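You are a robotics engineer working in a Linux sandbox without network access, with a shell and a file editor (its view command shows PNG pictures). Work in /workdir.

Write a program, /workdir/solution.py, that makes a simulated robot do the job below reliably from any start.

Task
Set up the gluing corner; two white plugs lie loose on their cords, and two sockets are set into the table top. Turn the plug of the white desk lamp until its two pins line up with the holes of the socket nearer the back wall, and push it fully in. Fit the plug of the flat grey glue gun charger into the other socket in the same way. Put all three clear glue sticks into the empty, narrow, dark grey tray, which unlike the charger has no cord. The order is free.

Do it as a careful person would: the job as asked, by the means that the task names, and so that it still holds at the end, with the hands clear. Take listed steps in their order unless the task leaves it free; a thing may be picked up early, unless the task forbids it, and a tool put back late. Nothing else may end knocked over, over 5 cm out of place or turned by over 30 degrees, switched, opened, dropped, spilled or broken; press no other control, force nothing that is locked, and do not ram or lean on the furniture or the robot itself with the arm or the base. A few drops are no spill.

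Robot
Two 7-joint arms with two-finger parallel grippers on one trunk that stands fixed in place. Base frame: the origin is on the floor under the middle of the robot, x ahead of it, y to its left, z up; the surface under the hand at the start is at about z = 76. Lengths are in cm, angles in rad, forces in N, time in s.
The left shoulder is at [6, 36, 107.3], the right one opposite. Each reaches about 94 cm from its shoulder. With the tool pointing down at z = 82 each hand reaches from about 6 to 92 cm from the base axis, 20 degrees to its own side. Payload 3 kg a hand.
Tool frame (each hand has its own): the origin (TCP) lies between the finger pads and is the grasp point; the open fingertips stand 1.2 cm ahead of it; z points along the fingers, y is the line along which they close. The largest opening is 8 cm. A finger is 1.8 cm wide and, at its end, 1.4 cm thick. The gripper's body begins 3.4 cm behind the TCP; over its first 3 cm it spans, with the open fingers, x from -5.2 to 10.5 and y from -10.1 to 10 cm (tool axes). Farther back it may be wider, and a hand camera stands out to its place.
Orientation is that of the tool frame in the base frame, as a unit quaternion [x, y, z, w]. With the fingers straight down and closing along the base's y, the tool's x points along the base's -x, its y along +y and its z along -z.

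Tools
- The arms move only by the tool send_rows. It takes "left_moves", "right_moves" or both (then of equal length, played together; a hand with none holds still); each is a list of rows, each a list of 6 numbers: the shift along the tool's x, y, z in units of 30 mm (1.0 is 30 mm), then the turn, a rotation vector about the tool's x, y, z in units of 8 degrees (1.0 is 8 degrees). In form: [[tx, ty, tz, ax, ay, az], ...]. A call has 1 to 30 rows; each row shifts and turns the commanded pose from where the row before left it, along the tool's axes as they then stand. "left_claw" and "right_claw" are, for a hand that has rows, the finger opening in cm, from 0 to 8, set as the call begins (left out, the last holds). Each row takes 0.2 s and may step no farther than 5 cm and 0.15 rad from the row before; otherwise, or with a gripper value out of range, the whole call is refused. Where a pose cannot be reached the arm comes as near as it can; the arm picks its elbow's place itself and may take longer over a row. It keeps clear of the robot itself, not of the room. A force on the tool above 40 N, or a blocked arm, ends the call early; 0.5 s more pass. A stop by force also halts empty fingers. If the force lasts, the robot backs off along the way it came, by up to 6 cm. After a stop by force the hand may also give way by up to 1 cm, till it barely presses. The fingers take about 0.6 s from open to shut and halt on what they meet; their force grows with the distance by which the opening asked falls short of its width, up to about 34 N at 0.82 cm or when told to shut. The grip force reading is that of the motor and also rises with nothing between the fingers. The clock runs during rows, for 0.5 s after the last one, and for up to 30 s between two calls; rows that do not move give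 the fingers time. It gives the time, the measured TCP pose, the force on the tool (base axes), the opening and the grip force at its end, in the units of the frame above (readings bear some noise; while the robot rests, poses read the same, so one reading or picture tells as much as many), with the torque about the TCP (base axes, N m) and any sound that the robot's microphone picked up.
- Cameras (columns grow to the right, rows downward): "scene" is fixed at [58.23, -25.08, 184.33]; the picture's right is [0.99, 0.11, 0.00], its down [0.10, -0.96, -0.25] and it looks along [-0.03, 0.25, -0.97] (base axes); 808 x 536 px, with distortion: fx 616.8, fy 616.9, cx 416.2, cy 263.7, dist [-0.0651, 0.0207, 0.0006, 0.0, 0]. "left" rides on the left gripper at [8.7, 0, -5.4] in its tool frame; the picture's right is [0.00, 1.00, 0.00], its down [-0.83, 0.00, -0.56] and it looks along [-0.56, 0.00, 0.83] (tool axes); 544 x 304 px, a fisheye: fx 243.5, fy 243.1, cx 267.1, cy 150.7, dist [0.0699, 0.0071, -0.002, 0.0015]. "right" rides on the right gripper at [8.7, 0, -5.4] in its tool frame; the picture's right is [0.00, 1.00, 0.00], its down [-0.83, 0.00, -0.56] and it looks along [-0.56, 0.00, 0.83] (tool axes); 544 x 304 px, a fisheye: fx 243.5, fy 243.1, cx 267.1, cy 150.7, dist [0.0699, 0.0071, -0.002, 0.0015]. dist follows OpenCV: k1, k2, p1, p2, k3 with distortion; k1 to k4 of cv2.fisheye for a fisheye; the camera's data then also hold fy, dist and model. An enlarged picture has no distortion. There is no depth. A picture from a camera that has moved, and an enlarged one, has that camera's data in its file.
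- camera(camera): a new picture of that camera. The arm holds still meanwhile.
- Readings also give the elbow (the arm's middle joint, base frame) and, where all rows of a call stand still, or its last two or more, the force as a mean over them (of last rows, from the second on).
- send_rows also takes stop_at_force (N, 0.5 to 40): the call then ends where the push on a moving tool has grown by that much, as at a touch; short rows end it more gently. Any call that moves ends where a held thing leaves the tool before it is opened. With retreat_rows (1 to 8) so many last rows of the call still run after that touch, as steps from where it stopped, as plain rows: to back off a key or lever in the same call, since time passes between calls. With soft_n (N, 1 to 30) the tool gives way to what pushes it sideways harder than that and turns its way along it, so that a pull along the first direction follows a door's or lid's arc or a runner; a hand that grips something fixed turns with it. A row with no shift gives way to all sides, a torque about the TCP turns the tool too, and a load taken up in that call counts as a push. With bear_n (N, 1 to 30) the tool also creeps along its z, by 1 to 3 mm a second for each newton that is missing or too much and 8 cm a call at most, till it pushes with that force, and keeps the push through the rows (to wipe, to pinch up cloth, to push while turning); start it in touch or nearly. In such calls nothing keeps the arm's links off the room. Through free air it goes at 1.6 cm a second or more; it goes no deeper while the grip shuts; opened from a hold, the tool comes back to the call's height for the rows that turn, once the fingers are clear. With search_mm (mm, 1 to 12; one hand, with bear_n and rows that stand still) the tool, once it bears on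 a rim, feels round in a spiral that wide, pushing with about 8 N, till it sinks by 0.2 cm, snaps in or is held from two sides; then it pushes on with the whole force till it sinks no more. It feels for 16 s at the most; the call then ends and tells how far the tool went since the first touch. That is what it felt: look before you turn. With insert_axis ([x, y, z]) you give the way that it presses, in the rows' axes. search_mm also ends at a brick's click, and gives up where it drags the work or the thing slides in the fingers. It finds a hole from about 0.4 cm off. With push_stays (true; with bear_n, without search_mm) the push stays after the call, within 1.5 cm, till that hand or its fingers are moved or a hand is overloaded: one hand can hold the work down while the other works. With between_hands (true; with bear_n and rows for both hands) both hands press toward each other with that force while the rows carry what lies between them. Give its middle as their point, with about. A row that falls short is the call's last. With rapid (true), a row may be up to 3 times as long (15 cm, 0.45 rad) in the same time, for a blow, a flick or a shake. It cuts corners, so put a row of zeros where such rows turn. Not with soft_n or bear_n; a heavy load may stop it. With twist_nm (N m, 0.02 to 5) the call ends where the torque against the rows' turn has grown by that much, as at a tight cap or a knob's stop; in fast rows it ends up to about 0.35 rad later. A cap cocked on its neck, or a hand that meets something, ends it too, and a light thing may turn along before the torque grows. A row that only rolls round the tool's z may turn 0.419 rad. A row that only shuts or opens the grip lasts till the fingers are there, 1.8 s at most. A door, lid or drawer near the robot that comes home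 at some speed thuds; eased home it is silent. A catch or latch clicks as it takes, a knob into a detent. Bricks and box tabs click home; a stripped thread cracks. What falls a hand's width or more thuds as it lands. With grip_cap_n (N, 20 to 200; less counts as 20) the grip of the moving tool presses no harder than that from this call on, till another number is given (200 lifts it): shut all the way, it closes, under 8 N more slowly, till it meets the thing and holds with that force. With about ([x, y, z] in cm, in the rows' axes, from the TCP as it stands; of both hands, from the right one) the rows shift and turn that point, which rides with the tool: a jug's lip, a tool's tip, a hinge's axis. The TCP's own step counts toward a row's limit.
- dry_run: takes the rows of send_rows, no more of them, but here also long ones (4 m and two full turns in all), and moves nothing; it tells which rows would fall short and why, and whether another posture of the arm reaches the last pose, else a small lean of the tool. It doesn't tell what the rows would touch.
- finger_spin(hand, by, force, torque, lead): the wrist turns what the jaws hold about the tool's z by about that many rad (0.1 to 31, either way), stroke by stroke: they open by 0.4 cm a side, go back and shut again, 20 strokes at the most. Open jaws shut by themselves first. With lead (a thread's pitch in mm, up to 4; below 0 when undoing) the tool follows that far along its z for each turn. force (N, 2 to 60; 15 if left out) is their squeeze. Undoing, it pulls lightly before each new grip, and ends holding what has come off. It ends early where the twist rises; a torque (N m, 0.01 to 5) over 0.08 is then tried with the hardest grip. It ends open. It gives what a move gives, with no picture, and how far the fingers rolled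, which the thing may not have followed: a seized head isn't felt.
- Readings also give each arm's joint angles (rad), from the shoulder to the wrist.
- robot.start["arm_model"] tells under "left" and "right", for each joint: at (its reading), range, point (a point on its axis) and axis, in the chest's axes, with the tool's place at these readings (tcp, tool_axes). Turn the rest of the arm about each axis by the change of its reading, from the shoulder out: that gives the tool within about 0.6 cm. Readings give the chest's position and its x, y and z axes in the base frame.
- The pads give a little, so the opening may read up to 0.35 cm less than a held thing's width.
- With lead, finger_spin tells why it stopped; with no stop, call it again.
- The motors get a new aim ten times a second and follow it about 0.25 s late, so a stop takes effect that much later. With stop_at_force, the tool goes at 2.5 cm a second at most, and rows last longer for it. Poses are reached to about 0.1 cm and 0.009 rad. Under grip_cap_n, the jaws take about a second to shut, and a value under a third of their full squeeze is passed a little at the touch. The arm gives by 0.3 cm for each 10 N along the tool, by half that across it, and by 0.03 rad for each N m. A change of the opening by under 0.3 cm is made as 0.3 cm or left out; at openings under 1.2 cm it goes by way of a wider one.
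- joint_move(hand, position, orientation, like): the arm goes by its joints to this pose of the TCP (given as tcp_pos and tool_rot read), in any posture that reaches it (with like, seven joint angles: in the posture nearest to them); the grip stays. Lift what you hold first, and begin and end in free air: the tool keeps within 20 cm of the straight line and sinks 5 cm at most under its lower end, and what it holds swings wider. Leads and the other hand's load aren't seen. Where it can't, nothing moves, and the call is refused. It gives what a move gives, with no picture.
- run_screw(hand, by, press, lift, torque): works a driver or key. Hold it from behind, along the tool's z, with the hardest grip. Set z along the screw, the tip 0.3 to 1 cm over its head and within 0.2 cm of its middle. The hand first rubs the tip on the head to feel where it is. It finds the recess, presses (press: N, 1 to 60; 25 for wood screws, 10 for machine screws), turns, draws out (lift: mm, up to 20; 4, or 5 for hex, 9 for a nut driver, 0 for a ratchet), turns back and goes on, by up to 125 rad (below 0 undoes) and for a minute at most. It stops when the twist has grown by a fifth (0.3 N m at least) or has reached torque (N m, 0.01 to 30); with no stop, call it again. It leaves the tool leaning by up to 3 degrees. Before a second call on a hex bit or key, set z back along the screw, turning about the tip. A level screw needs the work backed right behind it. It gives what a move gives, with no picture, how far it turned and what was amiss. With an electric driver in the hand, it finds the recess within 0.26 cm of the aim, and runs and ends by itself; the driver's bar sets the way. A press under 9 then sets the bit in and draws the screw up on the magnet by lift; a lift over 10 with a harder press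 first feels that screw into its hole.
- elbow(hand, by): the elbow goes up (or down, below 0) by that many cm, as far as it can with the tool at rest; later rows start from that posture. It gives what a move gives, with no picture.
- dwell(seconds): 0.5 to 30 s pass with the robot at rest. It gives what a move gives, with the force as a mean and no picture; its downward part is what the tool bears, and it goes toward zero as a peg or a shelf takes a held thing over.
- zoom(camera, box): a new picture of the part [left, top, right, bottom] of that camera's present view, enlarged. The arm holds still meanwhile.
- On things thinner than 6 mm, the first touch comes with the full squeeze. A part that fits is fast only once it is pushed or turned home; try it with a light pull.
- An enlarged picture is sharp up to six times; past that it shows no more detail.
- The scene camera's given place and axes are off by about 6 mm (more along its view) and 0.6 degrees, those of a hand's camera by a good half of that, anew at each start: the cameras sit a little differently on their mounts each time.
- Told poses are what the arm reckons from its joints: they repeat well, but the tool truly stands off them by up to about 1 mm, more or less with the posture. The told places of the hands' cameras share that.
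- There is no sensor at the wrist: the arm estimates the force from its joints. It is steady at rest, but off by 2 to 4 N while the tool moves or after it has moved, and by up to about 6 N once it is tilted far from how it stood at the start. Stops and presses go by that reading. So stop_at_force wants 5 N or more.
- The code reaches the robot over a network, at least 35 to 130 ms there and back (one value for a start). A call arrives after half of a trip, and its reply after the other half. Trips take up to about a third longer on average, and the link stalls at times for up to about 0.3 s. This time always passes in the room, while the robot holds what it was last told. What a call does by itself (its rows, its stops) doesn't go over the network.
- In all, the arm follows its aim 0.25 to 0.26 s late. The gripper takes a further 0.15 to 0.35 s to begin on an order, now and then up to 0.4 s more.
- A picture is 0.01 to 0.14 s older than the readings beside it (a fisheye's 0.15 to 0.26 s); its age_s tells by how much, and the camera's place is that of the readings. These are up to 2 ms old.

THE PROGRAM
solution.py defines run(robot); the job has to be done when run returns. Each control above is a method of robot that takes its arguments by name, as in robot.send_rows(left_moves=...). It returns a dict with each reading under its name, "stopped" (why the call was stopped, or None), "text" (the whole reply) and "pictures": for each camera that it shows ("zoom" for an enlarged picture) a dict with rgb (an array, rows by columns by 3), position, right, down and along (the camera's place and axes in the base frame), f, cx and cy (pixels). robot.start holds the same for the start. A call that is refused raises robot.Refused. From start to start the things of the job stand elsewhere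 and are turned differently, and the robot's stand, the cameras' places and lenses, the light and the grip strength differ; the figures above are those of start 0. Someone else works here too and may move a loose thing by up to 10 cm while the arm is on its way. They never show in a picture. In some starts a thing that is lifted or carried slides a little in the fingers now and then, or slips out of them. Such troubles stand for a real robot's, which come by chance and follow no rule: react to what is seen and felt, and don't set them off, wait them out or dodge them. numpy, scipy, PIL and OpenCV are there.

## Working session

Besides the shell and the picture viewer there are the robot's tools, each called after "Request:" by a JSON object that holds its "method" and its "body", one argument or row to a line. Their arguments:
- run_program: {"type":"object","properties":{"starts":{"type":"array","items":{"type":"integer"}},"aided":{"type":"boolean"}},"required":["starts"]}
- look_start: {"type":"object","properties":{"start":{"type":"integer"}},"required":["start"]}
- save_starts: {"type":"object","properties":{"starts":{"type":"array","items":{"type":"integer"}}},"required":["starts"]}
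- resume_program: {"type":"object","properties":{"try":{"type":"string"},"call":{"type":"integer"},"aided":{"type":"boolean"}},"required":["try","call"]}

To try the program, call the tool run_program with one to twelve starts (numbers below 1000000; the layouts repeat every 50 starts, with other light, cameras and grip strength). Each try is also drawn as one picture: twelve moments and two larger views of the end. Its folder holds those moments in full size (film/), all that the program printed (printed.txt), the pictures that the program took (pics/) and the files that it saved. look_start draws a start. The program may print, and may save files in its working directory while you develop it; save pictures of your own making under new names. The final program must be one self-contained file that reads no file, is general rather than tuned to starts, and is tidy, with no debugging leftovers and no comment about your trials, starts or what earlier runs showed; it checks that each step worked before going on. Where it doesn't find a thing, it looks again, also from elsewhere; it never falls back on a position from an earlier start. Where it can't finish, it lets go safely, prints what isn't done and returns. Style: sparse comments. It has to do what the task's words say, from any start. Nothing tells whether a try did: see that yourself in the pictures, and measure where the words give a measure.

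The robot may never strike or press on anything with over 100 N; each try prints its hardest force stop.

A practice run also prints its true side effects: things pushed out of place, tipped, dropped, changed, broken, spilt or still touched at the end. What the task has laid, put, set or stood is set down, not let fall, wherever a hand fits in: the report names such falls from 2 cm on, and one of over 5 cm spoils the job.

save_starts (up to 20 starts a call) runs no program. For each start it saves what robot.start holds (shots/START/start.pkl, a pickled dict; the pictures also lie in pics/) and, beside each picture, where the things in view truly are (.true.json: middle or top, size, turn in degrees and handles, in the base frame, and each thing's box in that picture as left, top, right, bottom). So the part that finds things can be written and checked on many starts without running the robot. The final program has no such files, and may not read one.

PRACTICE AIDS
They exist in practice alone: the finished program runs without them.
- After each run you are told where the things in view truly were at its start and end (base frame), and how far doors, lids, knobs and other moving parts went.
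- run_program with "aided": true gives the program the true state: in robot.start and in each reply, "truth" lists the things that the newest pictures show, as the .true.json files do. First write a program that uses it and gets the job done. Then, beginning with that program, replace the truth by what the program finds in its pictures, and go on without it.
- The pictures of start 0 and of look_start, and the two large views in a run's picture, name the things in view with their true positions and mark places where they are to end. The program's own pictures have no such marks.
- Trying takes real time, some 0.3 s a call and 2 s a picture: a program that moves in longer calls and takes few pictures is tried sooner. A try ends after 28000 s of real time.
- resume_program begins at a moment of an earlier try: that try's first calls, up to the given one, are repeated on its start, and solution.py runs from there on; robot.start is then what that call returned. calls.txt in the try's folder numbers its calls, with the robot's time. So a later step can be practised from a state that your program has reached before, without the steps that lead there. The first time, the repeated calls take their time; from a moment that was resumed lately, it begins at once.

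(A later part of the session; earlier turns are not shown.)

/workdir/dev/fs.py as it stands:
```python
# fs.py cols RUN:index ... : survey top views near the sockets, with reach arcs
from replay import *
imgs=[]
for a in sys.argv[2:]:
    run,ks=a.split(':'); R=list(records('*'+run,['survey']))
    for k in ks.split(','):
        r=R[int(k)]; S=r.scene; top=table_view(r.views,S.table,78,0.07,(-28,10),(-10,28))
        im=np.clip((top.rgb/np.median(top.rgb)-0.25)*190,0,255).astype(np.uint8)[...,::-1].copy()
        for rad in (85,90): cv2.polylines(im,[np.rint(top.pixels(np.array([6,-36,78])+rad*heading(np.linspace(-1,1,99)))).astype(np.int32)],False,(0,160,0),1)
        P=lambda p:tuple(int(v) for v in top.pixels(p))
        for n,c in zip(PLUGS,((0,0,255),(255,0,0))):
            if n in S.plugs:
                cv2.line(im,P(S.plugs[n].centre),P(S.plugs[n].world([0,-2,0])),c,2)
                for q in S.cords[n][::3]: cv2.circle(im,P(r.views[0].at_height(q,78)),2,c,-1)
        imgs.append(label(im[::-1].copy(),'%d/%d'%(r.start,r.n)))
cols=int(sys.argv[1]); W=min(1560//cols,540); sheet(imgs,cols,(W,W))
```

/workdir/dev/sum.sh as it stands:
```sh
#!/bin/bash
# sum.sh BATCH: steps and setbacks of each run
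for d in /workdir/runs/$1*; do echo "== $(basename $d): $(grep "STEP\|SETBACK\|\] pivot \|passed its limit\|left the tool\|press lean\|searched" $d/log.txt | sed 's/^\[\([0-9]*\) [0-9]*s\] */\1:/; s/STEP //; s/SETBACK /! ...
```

Request:
{"method": "run_program", "body": {
  "starts": [405,406,420,482,493,409,468,438],
  "aided": true
}}

```text
start 405: the program ran to its end; ended at 806 s after 438 calls; force stops 1, the hardest at 40 N; side effects: none; picture: runs/045_start405/film.png
truly, at the start (base frame, cm): glue gun charger plug middle [67.6, 2.5, 78.1], turned 169.0 degrees; socket middle [74.8, -16.9, 75.8], turned -87.0 degrees; craft lamp plug middle [85.9, -12.4, 78.0], turned -101.0 degrees; socket middle [94.2, -15.9, 75.8], turned -87.0 degrees; hot glue stick middle [42.0, 3.2, 76.3], turned 132.0 degrees; glue stick tray top [29.6, 19.0, 76.2], turned 108.0 degrees; hot glue stick middle [27.6, -10.4, 76.3], turned -132.0 degrees; hot glue stick middle [41.2, 20.8, 76.3], turned -51.0 degrees; silicone glue mat middle [56.1, 24.7, 76.1], turned -84.0 degrees; glue gun charger cord middle [73.3, 3.8, 77.1]; lamp arm middle [83.0, 30.3, 117.2], turned to -60.0 degrees (shut -60.0, open 60.0); lamp key middle [85.1, 8.7, 78.0], slid to -0.0 (shut 0.0, open 0.2); plain butterfly candle holder middle [85.3, 28.7, 81.4], turned -95.0 degrees; craft lamp middle [89.9, 8.9, 95.9], turned -87.0 degrees; glue stick tray middle [29.6, 19.0, 76.9], turned 108.0 degrees; glue gun charger middle [85.2, -5.1, 77.4], turned 150.0 degrees
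truly, at the end (base frame, cm): glue gun charger plug middle [74.8, -16.9, 77.2], turned -87.0 degrees; socket middle [74.8, -16.9, 75.8], turned -87.0 degrees; craft lamp plug middle [94.3, -15.8, 78.1], turned -87.0 degrees; socket middle [94.2, -15.9, 75.8], turned -87.0 degrees; hot glue stick middle [42.0, 3.2, 76.3], turned 132.0 degrees; glue stick tray top [29.6, 19.0, 76.2], turned 108.0 degrees; hot glue stick middle [27.6, -10.4, 76.3], turned -132.0 degrees; hot glue stick middle [41.2, 20.8, 76.3], turned -51.0 degrees; glue gun switch middle [34.1, 48.5, 89.1], slid to 0.0 (shut 0.0, open 0.7); cordless glue gun middle [34.3, 44.8, 82.4], turned -87.0 degrees; jewelled butterfly candle holder middle [55.5, 59.4, 77.8], turned 157.0 degrees; three-stone rhinestone strip middle [47.8, 64.0, 76.1], turned -141.0 degrees; four-stone rhinestone strip middle [50.2, 66.9, 76.1], turned 109.0 degrees; four-stone rhinestone strip middle [50.7, 67.2, 76.1], turned 111.0 degrees; four-stone rhinestone strip middle [51.3, 67.4, 76.1], turned 108.0 degrees; three-stone rhinestone strip middle [51.8, 67.4, 76.1], turned 109.0 degrees
truly, parts that move: lamp arm turns from -60 (shut) to 60 (open) degrees: -60 at the start, -60 to -59.8 on the way, -59.8 at the end; lamp key slides from 0 (shut) to 2 (open) mm: -0 at the start, -0 to -0 on the way, -0 at the end; spray paint button slides from 0 (shut) to 2 (open) mm: -0 at the start, -0 to -0 on the way, -0 at the end; glue gun switch slides from 0 (shut) to 7 (open) mm: 0 at the start, 0 to 0 on the way, 0 at the end
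Setback (lamp): the cord cannot be reached
Setback (lamp): the thing slipped or was held back
Setback (lamp): the plug stands on its cord
Setback (lamp): the plug stands on its cord
Setback (lamp): the cord cannot be reached
Setback (lamp): the cord cannot be reached
Not done: the lamp's plug is not in its socket

start 406: the program ran to its end; ended at 243 s after 123 calls; force stops 0; side effects: none; picture: runs/045_start406/film.png
truly, at the start (base frame, cm): glue gun charger plug middle [79.1, -17.2, 78.1], turned 24.0 degrees; socket middle [75.4, -27.4, 75.8], turned -130.0 degrees; craft lamp plug middle [86.2, -32.1, 77.8], turned 141.0 degrees; socket middle [90.3, -40.0, 75.8], turned -130.0 degrees; hot glue stick middle [65.7, 36.5, 76.3], turned -117.0 degrees; glue stick tray top [61.9, 8.5, 76.2], turned -120.0 degrees; hot glue stick middle [65.8, -3.7, 76.3], turned -127.0 degrees; hot glue stick middle [52.7, 19.0, 76.3], turned 93.0 degrees; glue stick tray middle [61.9, 8.5, 76.9], turned -120.0 degrees; polishing cloth middle [50.3, -53.6, 88.3], its own corners [[48.9, -35.4, 88.3], [32.6, -54.2, 88.3], [51.4, -70.9, 88.3], [67.8, -52.1, 88.4]], 100% lying open; silicone glue mat middle [90.2, 15.7, 76.1], turned -128.0 degrees; glue gun trigger middle [89.3, 46.6, 83.6], slid to -0.0 (shut 0.0, open 0.8); cordless glue gun middle [88.1, 45.2, 82.4], turned -130.0 degrees; spray paint button middle [74.3, -56.6, 104.4], slid to -0.0 (shut 0.0, open 0.2); spray bottle trigger middle [66.9, -63.9, 110.5], turned to -0.0 degrees (shut 0.0, open 20.0); silver spray paint middle [74.3, -56.6, 95.8], turned -130.0 degrees
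truly, at the end (base frame, cm): glue gun charger plug middle [75.4, -27.4, 77.2], turned 50.0 degrees; socket middle [75.4, -27.4, 75.8], turned -130.0 degrees; craft lamp plug middle [90.3, -40.0, 77.2], turned 50.0 degrees; socket middle [90.3, -40.0, 75.8], turned -130.0 degrees; hot glue stick middle [65.7, 36.5, 76.3], turned -117.0 degrees; glue stick tray top [61.9, 8.5, 76.2], turned -120.0 degrees; hot glue stick middle [65.8, -3.7, 76.3], turned -127.0 degrees; hot glue stick middle [52.7, 19.0, 76.3], turned 93.0 degrees; polishing cloth middle [50.3, -53.6, 88.3], its own corners [[48.9, -35.4, 88.3], [32.6, -54.2, 88.3], [51.4, -70.9, 88.3], [67.8, -52.1, 88.4]], 100% lying open; spray bottle trigger middle [66.9, -63.9, 110.5], turned to -0.0 degrees (shut 0.0, open 20.0); spray paint button middle [74.3, -56.6, 104.4], slid to -0.0 (shut 0.0, open 0.2); spray bottle middle [64.6, -66.7, 101.5], turned -130.0 degrees; silver spray paint middle [74.3, -56.6, 95.8], turned -130.0 degrees
truly, parts that move: glue gun trigger slides from 0 (shut) to 8 (open) mm: -0 at the start, -0 to -0 on the way, -0 at the end; spray paint button slides from 0 (shut) to 2 (open) mm: -0 at the start, -0 to -0 on the way, -0 at the end; spray bottle trigger turns from 0 (shut) to 20 (open) degrees: -0 at the start, -0 to -0 on the way, -0 at the end; top craft chest drawer slides from 0 (shut) to 343 (open) mm: 0 at the start, 0 to 0 on the way, 0 at the end; lamp key slides from 0 (shut) to 2 (open) mm: -0 at the start, -0 to -0 on the way, -0 at the end
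Setback (lamp): the plug is not squarely in the fingers

start 420: the program ran to its end; ended at 976 s after 485 calls; force stops 3, the hardest at 48 N; side effects: none; picture: runs/045_start420/film.png
truly, at the start (base frame, cm): glue gun charger plug middle [74.7, -17.0, 78.1], turned 30.0 degrees; socket middle [75.3, -24.3, 75.8], turned -89.0 degrees; craft lamp plug middle [86.9, -20.6, 78.1], turned -155.0 degrees; socket middle [94.7, -23.8, 75.8], turned -89.0 degrees; hot glue stick middle [35.9, 9.2, 76.3], turned -68.0 degrees; glue stick tray top [43.8, -4.8, 76.2], turned -13.0 degrees; hot glue stick middle [40.5, -28.1, 76.3], turned 18.0 degrees; hot glue stick middle [43.8, 8.1, 76.3], turned 93.0 degrees; glue stick tray middle [43.8, -4.8, 76.9], turned -13.0 degrees; silicone glue mat middle [58.0, 17.9, 76.1], turned -86.0 degrees; polishing cloth middle [73.7, -60.5, 88.3], its own corners [[60.6, -47.7, 88.3], [60.8, -72.6, 88.3], [86.0, -72.7, 88.3], [85.9, -47.8, 88.4]], 100% lying open; spray paint button middle [93.8, -46.9, 104.4], slid to -0.0 (shut 0.0, open 0.2); cordless glue gun middle [36.8, 38.7, 82.4], turned -89.0 degrees; spray bottle trigger middle [93.0, -57.2, 110.5], turned to -0.0 degrees (shut 0.0, open 20.0); silver spray paint middle [93.8, -46.9, 95.8], turned -89.0 degrees; lamp arm middle [85.0, 22.6, 117.2], turned to -60.0 degrees (shut -60.0, open 60.0)
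truly, at the end (base frame, cm): glue gun charger plug middle [75.2, -24.3, 77.2], turned 91.0 degrees; socket middle [75.3, -24.3, 75.8], turned -89.0 degrees; craft lamp plug middle [96.5, -18.0, 78.0], turned -61.0 degrees; socket middle [94.7, -23.8, 75.8], turned -89.0 degrees; hot glue stick middle [35.9, 9.2, 76.3], turned -68.0 degrees; glue stick tray top [43.8, -4.8, 76.2], turned -13.0 degrees; hot glue stick middle [40.5, -28.1, 76.3], turned 18.0 degrees; hot glue stick middle [43.8, 8.1, 76.3], turned 93.0 degrees; glue gun switch middle [36.7, 42.5, 89.1], slid to 0.0 (shut 0.0, open 0.7); cordless glue gun middle [36.8, 38.7, 82.4], turned -89.0 degrees; glue gun charger cord middle [78.3, -21.5, 77.6]; glue gun charger middle [78.6, -10.1, 77.1], turned -125.0 degrees; craft lamp cord middle [89.9, -14.4, 77.8]; craft lamp middle [88.5, -0.1, 95.9], turned -111.0 degrees; lamp key middle [84.0, 1.6, 78.0], slid to -0.0 (shut 0.0, open 0.2); three-stone rhinestone strip middle [50.9, 57.4, 76.1], turned -143.0 degrees
truly, parts that move: spray paint button slides from 0 (shut) to 2 (open) mm: -0 at the start, -0 to -0 on the way, -0 at the end; spray bottle trigger turns from 0 (shut) to 20 (open) degrees: -0 at the start, -0 to -0 on the way, -0 at the end; lamp arm turns from -60 (shut) to 60 (open) degrees: -60 at the start, -60 to -59.8 on the way, -60 at the end; lamp key slides from 0 (shut) to 2 (open) mm: -0 at the start, -0 to -0 on the way, -0 at the end; glue gun switch slides from 0 (shut) to 7 (open) mm: 0 at the start, 0 to 0 on the way, 0 at the end; glue gun trigger slides from 0 (shut) to 8 (open) mm: -0 at the start, -0 to -0 on the way, -0 at the end
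Setback (charger): the thing slipped or was held back
Setback (lamp): the thing cannot be carried there in this grasp
Setback (charger): the cord cannot be reached
Setback (charger): something lies on the socket
Setback (lamp): the plug stands on its cord
Setback (lamp): the cord cannot be reached
Setback (lamp): the cord cannot be reached
Setback (lamp): the plug is not where it was
Setback (lamp): the plug is not where it was
Not done: the lamp's plug is not in its socket

start 482: the program ran to its end; ended at 576 s after 303 calls; force stops 0; side effects: none; picture: runs/045_start482/film.png
truly, at the start (base frame, cm): glue gun charger plug middle [84.4, -9.8, 78.1], turned 56.0 degrees; socket middle [73.9, -15.4, 75.8], turned -92.0 degrees; craft lamp plug middle [97.4, -6.0, 78.1], turned -68.0 degrees; socket middle [93.4, -16.0, 75.8], turned -92.0 degrees; hot glue stick middle [40.2, 8.0, 76.3], turned 5.0 degrees; glue stick tray top [29.7, 20.7, 76.2], turned -110.0 degrees; hot glue stick middle [46.2, -6.8, 76.3], turned -5.0 degrees; hot glue stick middle [38.9, 24.9, 76.3], turned -92.0 degrees; silicone glue mat middle [58.8, 27.6, 76.1], turned -89.0 degrees; spray paint button middle [91.3, -38.9, 104.4], slid to -0.0 (shut 0.0, open 0.2); silver spray paint middle [91.3, -38.9, 95.8], turned -92.0 degrees; lamp arm middle [86.0, 30.9, 117.2], turned to -60.0 degrees (shut -60.0, open 60.0); glue gun charger middle [72.9, -1.7, 77.0], turned -36.0 degrees; glue gun charger cord middle [84.4, -10.6, 77.2]; glue gun trigger middle [38.7, 51.2, 83.6], slid to -0.0 (shut 0.0, open 0.8); polishing cloth middle [70.6, -51.5, 88.3], its own corners [[58.2, -38.1, 88.3], [57.1, -63.0, 88.3], [82.3, -64.4, 88.3], [83.4, -39.5, 88.4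]], 100% lying open
truly, at the end (base frame, cm): glue gun charger plug middle [73.9, -15.5, 77.2], turned -91.0 degrees; socket middle [73.9, -15.4, 75.8], turned -92.0 degrees; craft lamp plug middle [86.7, -10.5, 77.8], turned -116.0 degrees; socket middle [93.4, -16.0, 75.8], turned -92.0 degrees; hot glue stick middle [40.2, 8.0, 76.3], turned 5.0 degrees; glue stick tray top [29.7, 20.7, 76.2], turned -110.0 degrees; hot glue stick middle [46.2, -6.8, 76.3], turned -5.0 degrees; hot glue stick middle [38.9, 24.9, 76.3], turned -92.0 degrees; glue gun trigger middle [38.7, 51.2, 83.6], slid to -0.0 (shut 0.0, open 0.8); cordless glue gun middle [38.7, 49.3, 82.4], turned -92.0 degrees; polishing cloth middle [70.6, -51.5, 88.3], its own corners [[58.2, -38.1, 88.3], [57.1, -63.0, 88.3], [82.3, -64.4, 88.3], [83.4, -39.5, 88.4]], 100% lying open; jewelled butterfly candle holder middle [61.0, 62.2, 77.8], turned 152.0 degrees; three-stone rhinestone strip middle [53.7, 67.4, 76.1], turned -145.0 degrees; four-stone rhinestone strip middle [56.9, 68.1, 76.1], turned 104.0 degrees; four-stone rhinestone strip middle [56.3, 70.1, 76.1], turned 104.0 degrees; silicone glue mat middle [58.8, 27.6, 76.1], turned -89.0 degrees
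truly, parts that move: spray paint button slides from 0 (shut) to 2 (open) mm: -0 at the start, -0 to -0 on the way, -0 at the end; lamp arm turns from -60 (shut) to 60 (open) degrees: -60 at the start, -60 to -59.9 on the way, -59.9 at the end; glue gun trigger slides from 0 (shut) to 8 (open) mm: -0 at the start, -0 to -0 on the way, -0 at the end; lamp key slides from 0 (shut) to 2 (open) mm: -0 at the start, -0 to -0 on the way, -0 at the end
Setback (lamp): the cord cannot be reached
Setback (lamp): the thing cannot be carried there in this grasp
Setback (lamp): the thing cannot be carried there in this grasp
Setback (lamp): the cord cannot be reached
Setback (lamp): the cord cannot be reached
Setback (lamp): the cord cannot be reached
Not done: the lamp's plug is not in its socket

start 493: the program ran to its end; ended at 320 s after 178 calls; force stops 1, the hardest at 51 N; side effects: none; picture: runs/045_start493/film.png
truly, at the start (base frame, cm): glue gun charger plug middle [83.9, -17.1, 78.1], turned 15.0 degrees; socket middle [76.0, -23.4, 75.8], turned -96.0 degrees; craft lamp plug middle [79.7, -10.5, 78.1], turned -1.0 degrees; socket middle [95.4, -25.6, 75.8], turned -96.0 degrees; hot glue stick middle [36.6, 29.9, 76.3], turned 62.0 degrees; glue stick tray top [45.1, -3.0, 76.2], turned 14.0 degrees; hot glue stick middle [48.6, -24.3, 76.3], turned 84.0 degrees; hot glue stick middle [33.5, 4.4, 76.3], turned -103.0 degrees; silicone glue mat middle [64.6, 20.7, 76.1], turned -94.0 degrees; glue stick tray middle [45.1, -3.0, 76.9], turned 14.0 degrees; polishing cloth middle [69.6, -59.1, 88.3], its own corners [[58.3, -44.6, 88.3], [55.1, -69.4, 88.3], [80.1, -72.9, 88.3], [83.3, -48.2, 88.4]], 100% lying open; glue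 gun switch middle [46.9, 47.9, 89.1], slid to 0.0 (shut 0.0, open 0.7); spray paint button middle [91.3, -48.3, 104.4], slid to -0.0 (shut 0.0, open 0.2); silver spray paint middle [91.3, -48.3, 95.8], turned -96.0 degrees; cordless glue gun middle [46.4, 44.1, 82.4], turned -96.0 degrees; glue gun charger cord middle [86.3, -16.4, 79.5]
truly, at the end (base frame, cm): glue gun charger plug middle [76.0, -23.4, 77.2], turned 84.0 degrees; socket middle [76.0, -23.4, 75.8], turned -96.0 degrees; craft lamp plug middle [95.4, -25.6, 77.2], turned 84.0 degrees; socket middle [95.4, -25.6, 75.8], turned -96.0 degrees; hot glue stick middle [36.6, 29.9, 76.3], turned 62.0 degrees; glue stick tray top [45.1, -3.0, 76.2], turned 14.0 degrees; hot glue stick middle [48.6, -24.3, 76.3], turned 84.0 degrees; hot glue stick middle [33.5, 4.4, 76.3], turned -103.0 degrees; glue gun switch middle [46.9, 47.9, 89.1], slid to 0.0 (shut 0.0, open 0.7); cordless glue gun middle [46.4, 44.1, 82.4], turned -96.0 degrees; polishing cloth middle [69.6, -59.1, 88.3], its own corners [[58.3, -44.6, 88.3], [55.1, -69.4, 88.3], [80.1, -72.9, 88.3], [83.3, -48.2, 88.4]], 100% lying open; jewelled butterfly candle holder middle [69.8, 55.1, 77.8], turned 148.0 degrees
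truly, parts that move: glue gun switch slides from 0 (shut) to 7 (open) mm: 0 at the start, 0 to 0 on the way, 0 at the end; spray paint button slides from 0 (shut) to 2 (open) mm: -0 at the start, -0 to -0 on the way, -0 at the end; lamp key slides from 0 (shut) to 2 (open) mm: -0 at the start, -0 to -0 on the way, -0 at the end; lamp arm turns from -60 (shut) to 60 (open) degrees: -60 at the start, -60 to -60 on the way, -60 at the end; glue gun trigger slides from 0 (shut) to 8 (open) mm: -0 at the start, -0 to -0 on the way, -0 at the end
Setback (charger): the fingers came down on something

start 409: the program ran to its end; ended at 331 s after 178 calls; force stops 0; side effects: none; picture: runs/045_start409/film.png
truly, at the start (base frame, cm): glue gun charger plug middle [50.3, -7.0, 78.1], turned -146.0 degrees; socket middle [73.8, -31.9, 75.8], turned -129.0 degrees; craft lamp plug middle [96.1, -38.9, 78.1], turned 124.0 degrees; socket middle [88.9, -44.1, 75.8], turned -129.0 degrees; hot glue stick middle [69.6, 40.6, 76.3], turned -97.0 degrees; glue stick tray top [65.6, 5.6, 76.2], turned -51.0 degrees; hot glue stick middle [41.8, 6.8, 76.3], turned -132.0 degrees; hot glue stick middle [62.0, 23.2, 76.3], turned -5.0 degrees; glue stick tray middle [65.6, 5.6, 76.9], turned -51.0 degrees; glue gun charger middle [54.0, -21.0, 77.0], turned 107.0 degrees; glue gun charger cord middle [48.9, -7.4, 76.9]; polishing cloth middle [49.2, -58.6, 88.3], its own corners [[47.5, -40.3, 88.3], [31.5, -59.5, 88.3], [50.7, -75.9, 88.3], [66.7, -56.7, 88.4]], 100% lying open; spray paint button middle [73.3, -61.1, 104.4], slid to -0.0 (shut 0.0, open 0.2); silver spray paint middle [73.3, -61.1, 95.8], turned -129.0 degrees; silicone glue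 mat middle [87.8, 11.5, 76.1], turned -127.0 degrees; spray bottle trigger middle [66.0, -68.5, 110.5], turned to -0.0 degrees (shut 0.0, open 20.0)
truly, at the end (base frame, cm): glue gun charger plug middle [73.8, -31.9, 77.2], turned -129.0 degrees; socket middle [73.8, -31.9, 75.8], turned -129.0 degrees; craft lamp plug middle [88.9, -44.2, 77.2], turned -129.0 degrees; socket middle [88.9, -44.1, 75.8], turned -129.0 degrees; hot glue stick middle [69.6, 40.6, 76.3], turned -97.0 degrees; glue stick tray top [65.6, 5.6, 76.2], turned -51.0 degrees; hot glue stick middle [41.8, 6.8, 76.3], turned -132.0 degrees; hot glue stick middle [62.0, 23.2, 76.3], turned -5.0 degrees; polishing cloth middle [49.2, -58.6, 88.3], its own corners [[47.5, -40.3, 88.3], [31.5, -59.5, 88.3], [50.7, -75.9, 88.3], [66.7, -56.7, 88.4]], 100% lying open; glue gun charger middle [53.9, -24.6, 77.0], turned -37.0 degrees; glue gun charger cord middle [66.9, -28.9, 77.1]; spray paint button middle [73.3, -61.1, 104.4], slid to -0.0 (shut 0.0, open 0.2); spray bottle trigger middle [66.0, -68.5, 110.5], turned to -0.0 degrees (shut 0.0, open 20.0); silver spray paint middle [73.3, -61.1, 95.8], turned -129.0 degrees; spray bottle middle [63.7, -71.4, 101.5], turned -129.0 degrees
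truly, parts that move: spray paint button slides from 0 (shut) to 2 (open) mm: -0 at the start, -0 to -0 on the way, -0 at the end; spray bottle trigger turns from 0 (shut) to 20 (open) degrees: -0 at the start, -0 to -0 on the way, -0 at the end; lamp key slides from 0 (shut) to 2 (open) mm: -0 at the start, -0 to -0 on the way, -0 at the end; top craft chest drawer slides from 0 (shut) to 343 (open) mm: 0 at the start, 0 to 0 on the way, 0 at the end; third left findings cabinet drawer slides from 0 (shut) to 125 (open) mm: 0 at the start, 0 to 0 on the way, 0 at the end
Setback (lamp): the thing cannot be carried there in this grasp

start 468: the program ran to its end; ended at 530 s after 280 calls; force stops 0; side effects: none; picture: runs/045_start468/film.png
truly, at the start (base frame, cm): glue gun charger plug middle [84.7, -25.9, 78.1], turned 154.0 degrees; socket middle [72.8, -25.3, 75.8], turned -132.0 degrees; craft lamp plug middle [80.2, -10.6, 78.1], turned 43.0 degrees; socket middle [87.3, -38.3, 75.8], turned -132.0 degrees; hot glue stick middle [60.5, 19.9, 76.3], turned 35.0 degrees; glue stick tray top [64.9, 10.9, 76.2], turned 72.0 degrees; hot glue stick middle [50.3, 5.8, 76.3], turned -71.0 degrees; hot glue stick middle [61.3, 31.6, 76.3], turned -16.0 degrees; thread spool middle [48.6, -78.1, 98.6], turned 28.0 degrees; thread spool middle [48.6, -78.1, 91.3], turned -132.0 degrees; thread spool middle [42.2, -85.3, 98.6], turned 68.0 degrees; third left findings cabinet drawer middle [50.7, -80.0, 98.2], slid to 0.0 (shut 0.0, open 12.5); thread spool middle [42.2, -85.3, 91.3], turned -92.0 degrees; second left findings cabinet drawer middle [50.7, -80.0, 105.5], slid to 0.0 (shut 0.0, open 12.5); polishing cloth middle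 [46.9, -50.7, 88.3], its own corners [[46.1, -32.4, 88.3], [29.1, -50.7, 88.3], [47.5, -68.0, 88.3], [64.4, -49.7, 88.4]], 100% lying open; bottom left findings cabinet drawer middle [50.7, -80.0, 90.9], slid to 0.0 (shut 0.0, open 12.5)
truly, at the end (base frame, cm): glue gun charger plug middle [72.8, -25.3, 77.2], turned 48.0 degrees; socket middle [72.8, -25.3, 75.8], turned -132.0 degrees; craft lamp plug middle [87.2, -38.3, 77.6], turned 48.0 degrees; socket middle [87.3, -38.3, 75.8], turned -132.0 degrees; hot glue stick middle [60.5, 19.9, 76.3], turned 35.0 degrees; glue stick tray top [64.9, 10.9, 76.2], turned 72.0 degrees; hot glue stick middle [50.3, 5.8, 76.3], turned -71.0 degrees; hot glue stick middle [61.3, 31.6, 76.3], turned -16.0 degrees; polishing cloth middle [46.9, -50.7, 88.3], its own corners [[46.1, -32.4, 88.3], [29.1, -50.7, 88.3], [47.5, -68.0, 88.3], [64.4, -49.7, 88.4]], 100% lying open; spray bottle trigger middle [63.2, -61.5, 110.5], turned to -0.0 degrees (shut 0.0, open 20.0); spray bottle middle [60.7, -64.2, 101.5], turned -132.0 degrees; acrylic ice crystal middle [48.5, -78.1, 104.5], turned -168.0 degrees; spray paint button middle [70.8, -54.4, 104.4], slid to -0.0 (shut 0.0, open 0.2); thread spool middle [48.6, -78.1, 98.6], turned 28.0 degrees; silver spray paint middle [70.8, -54.4, 95.8], turned -132.0 degrees; second left findings cabinet drawer middle [50.7, -80.0, 105.5], slid to 0.0 (shut 0.0, open 12.5)
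truly, parts that move: third left findings cabinet drawer slides from 0 (shut) to 125 (open) mm: 0 at the start, 0 to 0 on the way, 0 at the end; second left findings cabinet drawer slides from 0 (shut) to 125 (open) mm: 0 at the start, 0 to 0 on the way, 0 at the end; bottom left findings cabinet drawer slides from 0 (shut) to 125 (open) mm: 0 at the start, 0 to 0 on the way, 0 at the end; spray paint button slides from 0 (shut) to 2 (open) mm: -0 at the start, -0 to -0 on the way, -0 at the end; spray bottle trigger turns from 0 (shut) to 20 (open) degrees: -0 at the start, -0 to -0 on the way, -0 at the end; top left findings cabinet drawer slides from 0 (shut) to 125 (open) mm: 0 at the start, 0 to 0 on the way, 0 at the end; lamp key slides from 0 (shut) to 2 (open) mm: -0 at the start, -0 to -0 on the way, -0 at the end; second second findings cabinet drawer slides from 0 (shut) to 125 (open) mm: 0 at the start, 0 to 0 on the way, 0 at the end
Setback (lamp): the plug is not squarely in the fingers
Setback (lamp): the plug is not where it was
Setback (lamp): the plug stands on its cord
Setback (lamp): the cord cannot be reached
Setback (lamp): the plug is not where it was
Setback (lamp): the plug stands on its cord
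Not done: the lamp's plug is not in its socket

start 438: the program ran to its end; ended at 570 s after 270 calls; force stops 0; side effects: task lamp plug was not pressed home; picture: runs/045_start438/film.png
truly, at the start (base frame, cm): glue gun charger plug middle [84.0, -14.4, 78.1], turned 97.0 degrees; socket middle [74.7, -25.7, 75.8], turned -129.0 degrees; craft lamp plug middle [86.9, -6.8, 78.1], turned 37.0 degrees; socket middle [90.0, -37.9, 75.8], turned -129.0 degrees; hot glue stick middle [65.7, 24.1, 76.3], turned -175.0 degrees; glue stick tray top [62.8, 9.6, 76.2], turned 51.0 degrees; hot glue stick middle [52.7, -11.5, 76.3], turned 10.0 degrees; hot glue stick middle [53.5, 28.9, 76.3], turned -158.0 degrees; glue stick tray middle [62.8, 9.6, 76.9], turned 51.0 degrees; polishing cloth middle [50.3, -52.5, 88.3], its own corners [[48.5, -34.3, 88.3], [32.6, -53.5, 88.3], [51.9, -69.8, 88.3], [67.8, -50.6, 88.4]], 100% lying open; silicone glue mat middle [88.5, 17.8, 76.1], turned -126.0 degrees; silver spray paint middle [74.4, -54.9, 95.8], turned -129.0 degrees; glue gun trigger middle [86.7, 48.7, 83.6], slid to -0.0 (shut 0.0, open 0.8); cordless glue gun middle [85.6, 47.3, 82.4], turned -129.0 degrees; spray bottle middle [64.9, -65.2, 101.5], turned -129.0 degrees
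truly, at the end (base frame, cm): glue gun charger plug middle [74.7, -25.7, 77.2], turned -129.0 degrees; socket middle [74.7, -25.7, 75.8], turned -129.0 degrees; craft lamp plug middle [74.5, -13.4, 79.4], turned 27.0 degrees; socket middle [90.0, -37.9, 75.8], turned -129.0 degrees; hot glue stick middle [65.7, 24.1, 76.3], turned -175.0 degrees; glue stick tray top [62.8, 9.6, 76.2], turned 51.0 degrees; hot glue stick middle [52.7, -11.5, 76.3], turned 10.0 degrees; hot glue stick middle [53.5, 28.9, 76.3], turned -158.0 degrees; polishing cloth middle [50.3, -52.5, 88.3], its own corners [[48.5, -34.3, 88.3], [32.6, -53.5, 88.3], [51.9, -69.8, 88.3], [67.8, -50.6, 88.4]], 100% lying open; spray bottle middle [64.9, -65.2, 101.5], turned -129.0 degrees; acrylic ice crystal middle [53.5, -79.8, 104.5], turned -164.0 degrees; thread spool middle [53.6, -79.8, 98.6], turned 31.0 degrees; silver spray paint middle [74.4, -54.9, 95.8], turned -129.0 degrees; top craft chest drawer middle [40.1, -68.5, 74.9], slid to 0.0 (shut 0.0, open 34.3); second left findings cabinet drawer middle [55.8, -81.6, 105.5], slid to 0.0 (shut 0.0, open 12.5); thread spool middle [53.6, -79.8, 91.3], turned -129.0 degrees
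truly, parts that move: glue gun trigger slides from 0 (shut) to 8 (open) mm: -0 at the start, -0 to -0 on the way, -0 at the end; lamp key slides from 0 (shut) to 2 (open) mm: -0 at the start, -0 to -0 on the way, -0 at the end; top craft chest drawer slides from 0 (shut) to 343 (open) mm: 0 at the start, 0 to 0 on the way, 0 at the end; second left findings cabinet drawer slides from 0 (shut) to 125 (open) mm: 0 at the start, 0 to 0 on the way, 0 at the end
Setback (lamp): the plug is not squarely in the fingers
Setback (lamp): the plug is not squarely in the fingers
Setback (lamp): the plug is not squarely in the fingers
Setback (lamp): the plug is not squarely in the fingers
Setback (lamp): the thing cannot be carried there in this grasp
Setback (lamp): the plug is not where it was
Not done: the lamp's plug is not in its socket
```

```bash
cd /workdir/dev; ./sum.sh 045 | sed 's/the //g; s/thing cannot be carried there in this grasp/CARRY/g; s/cord cannot be reached/NOCORD/g; s/plug is not squarely in fingers/NOTSQ/g; s/plug is not where it was/GONE/g; s/plug stands on its cord/ONCORD/g' | grep -v "^Not"; python3 fs.py 4 045_start468:0,1,2,3,4,5 045_start438:0,1,2,3,5,7
```

```text
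== 045_start405: 16:charger 51:lamp 59:pivot 85:press 111:!NOCORD 118:lamp 124:SLIP 125:!thing slipped or was held back 136:lamp 154:lamp 162:pivot 189:40N 192:press 216:!ONCORD 229:lamp 256:press 283:!ONCORD 290:lamp 307:lamp 315:pivot 342:press 369:!NOCORD 376:lamp 402:press 430:!NOCORD 
== 045_start406: 15:charger 48:lamp 55:!NOTSQ 65:lamp 73:pivot 103:press 
== 045_start409: 18:lamp 49:!CARRY 59:charger 95:lamp 116:lamp 137:lamp 
== 045_start420: 16:charger 25:SLIP 25:!thing slipped or was held back 34:lamp 42:!CARRY 55:charger 86:press 110:!NOCORD 117:charger 132:40N 134:48N 136:!something lies on socket 154:lamp 184:press 207:!ONCORD 214:lamp 231:charger 262:press 284:lamp 317:press 343:!NOCORD 356:lamp 378:press 391:41N 403:!NOCORD 410:lamp 439:lamp 441:!GONE 449:lamp 451:!GONE 465:searched (-62 8) False 471:searched (-62 40) False 475:searched (-38 40) False 480:searched (-38 8) False 484:searched (-14 10) True 
== 045_start438: 18:charger 57:lamp 75:lamp 80:!NOTSQ 92:lamp 111:lamp 116:!NOTSQ 128:lamp 146:lamp 151:!NOTSQ 169:lamp 176:!NOTSQ 187:lamp 206:lamp 242:!CARRY 256:lamp 260:!GONE 
== 045_start468: 15:charger 48:lamp 64:lamp 71:!NOTSQ 81:lamp 83:!GONE 90:lamp 115:press 138:!ONCORD 150:lamp 185:press 207:!NOCORD 214:lamp 216:!GONE 223:lamp 251:press 272:!ONCORD 
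== 045_start482: 18:lamp 20:!NOCORD 30:charger 57:press 81:lamp 106:lamp 135:lamp 160:lamp 172:!CARRY 184:lamp 206:lamp 216:!CARRY 232:lamp 263:lamp 265:!NOCORD 276:lamp 278:!NOCORD 289:lamp 291:!NOCORD 
== 045_start493: 18:charger 22:!fingers came down on something 33:lamp 41:pivot 71:51N 93:press 117:charger 136:charger 
```

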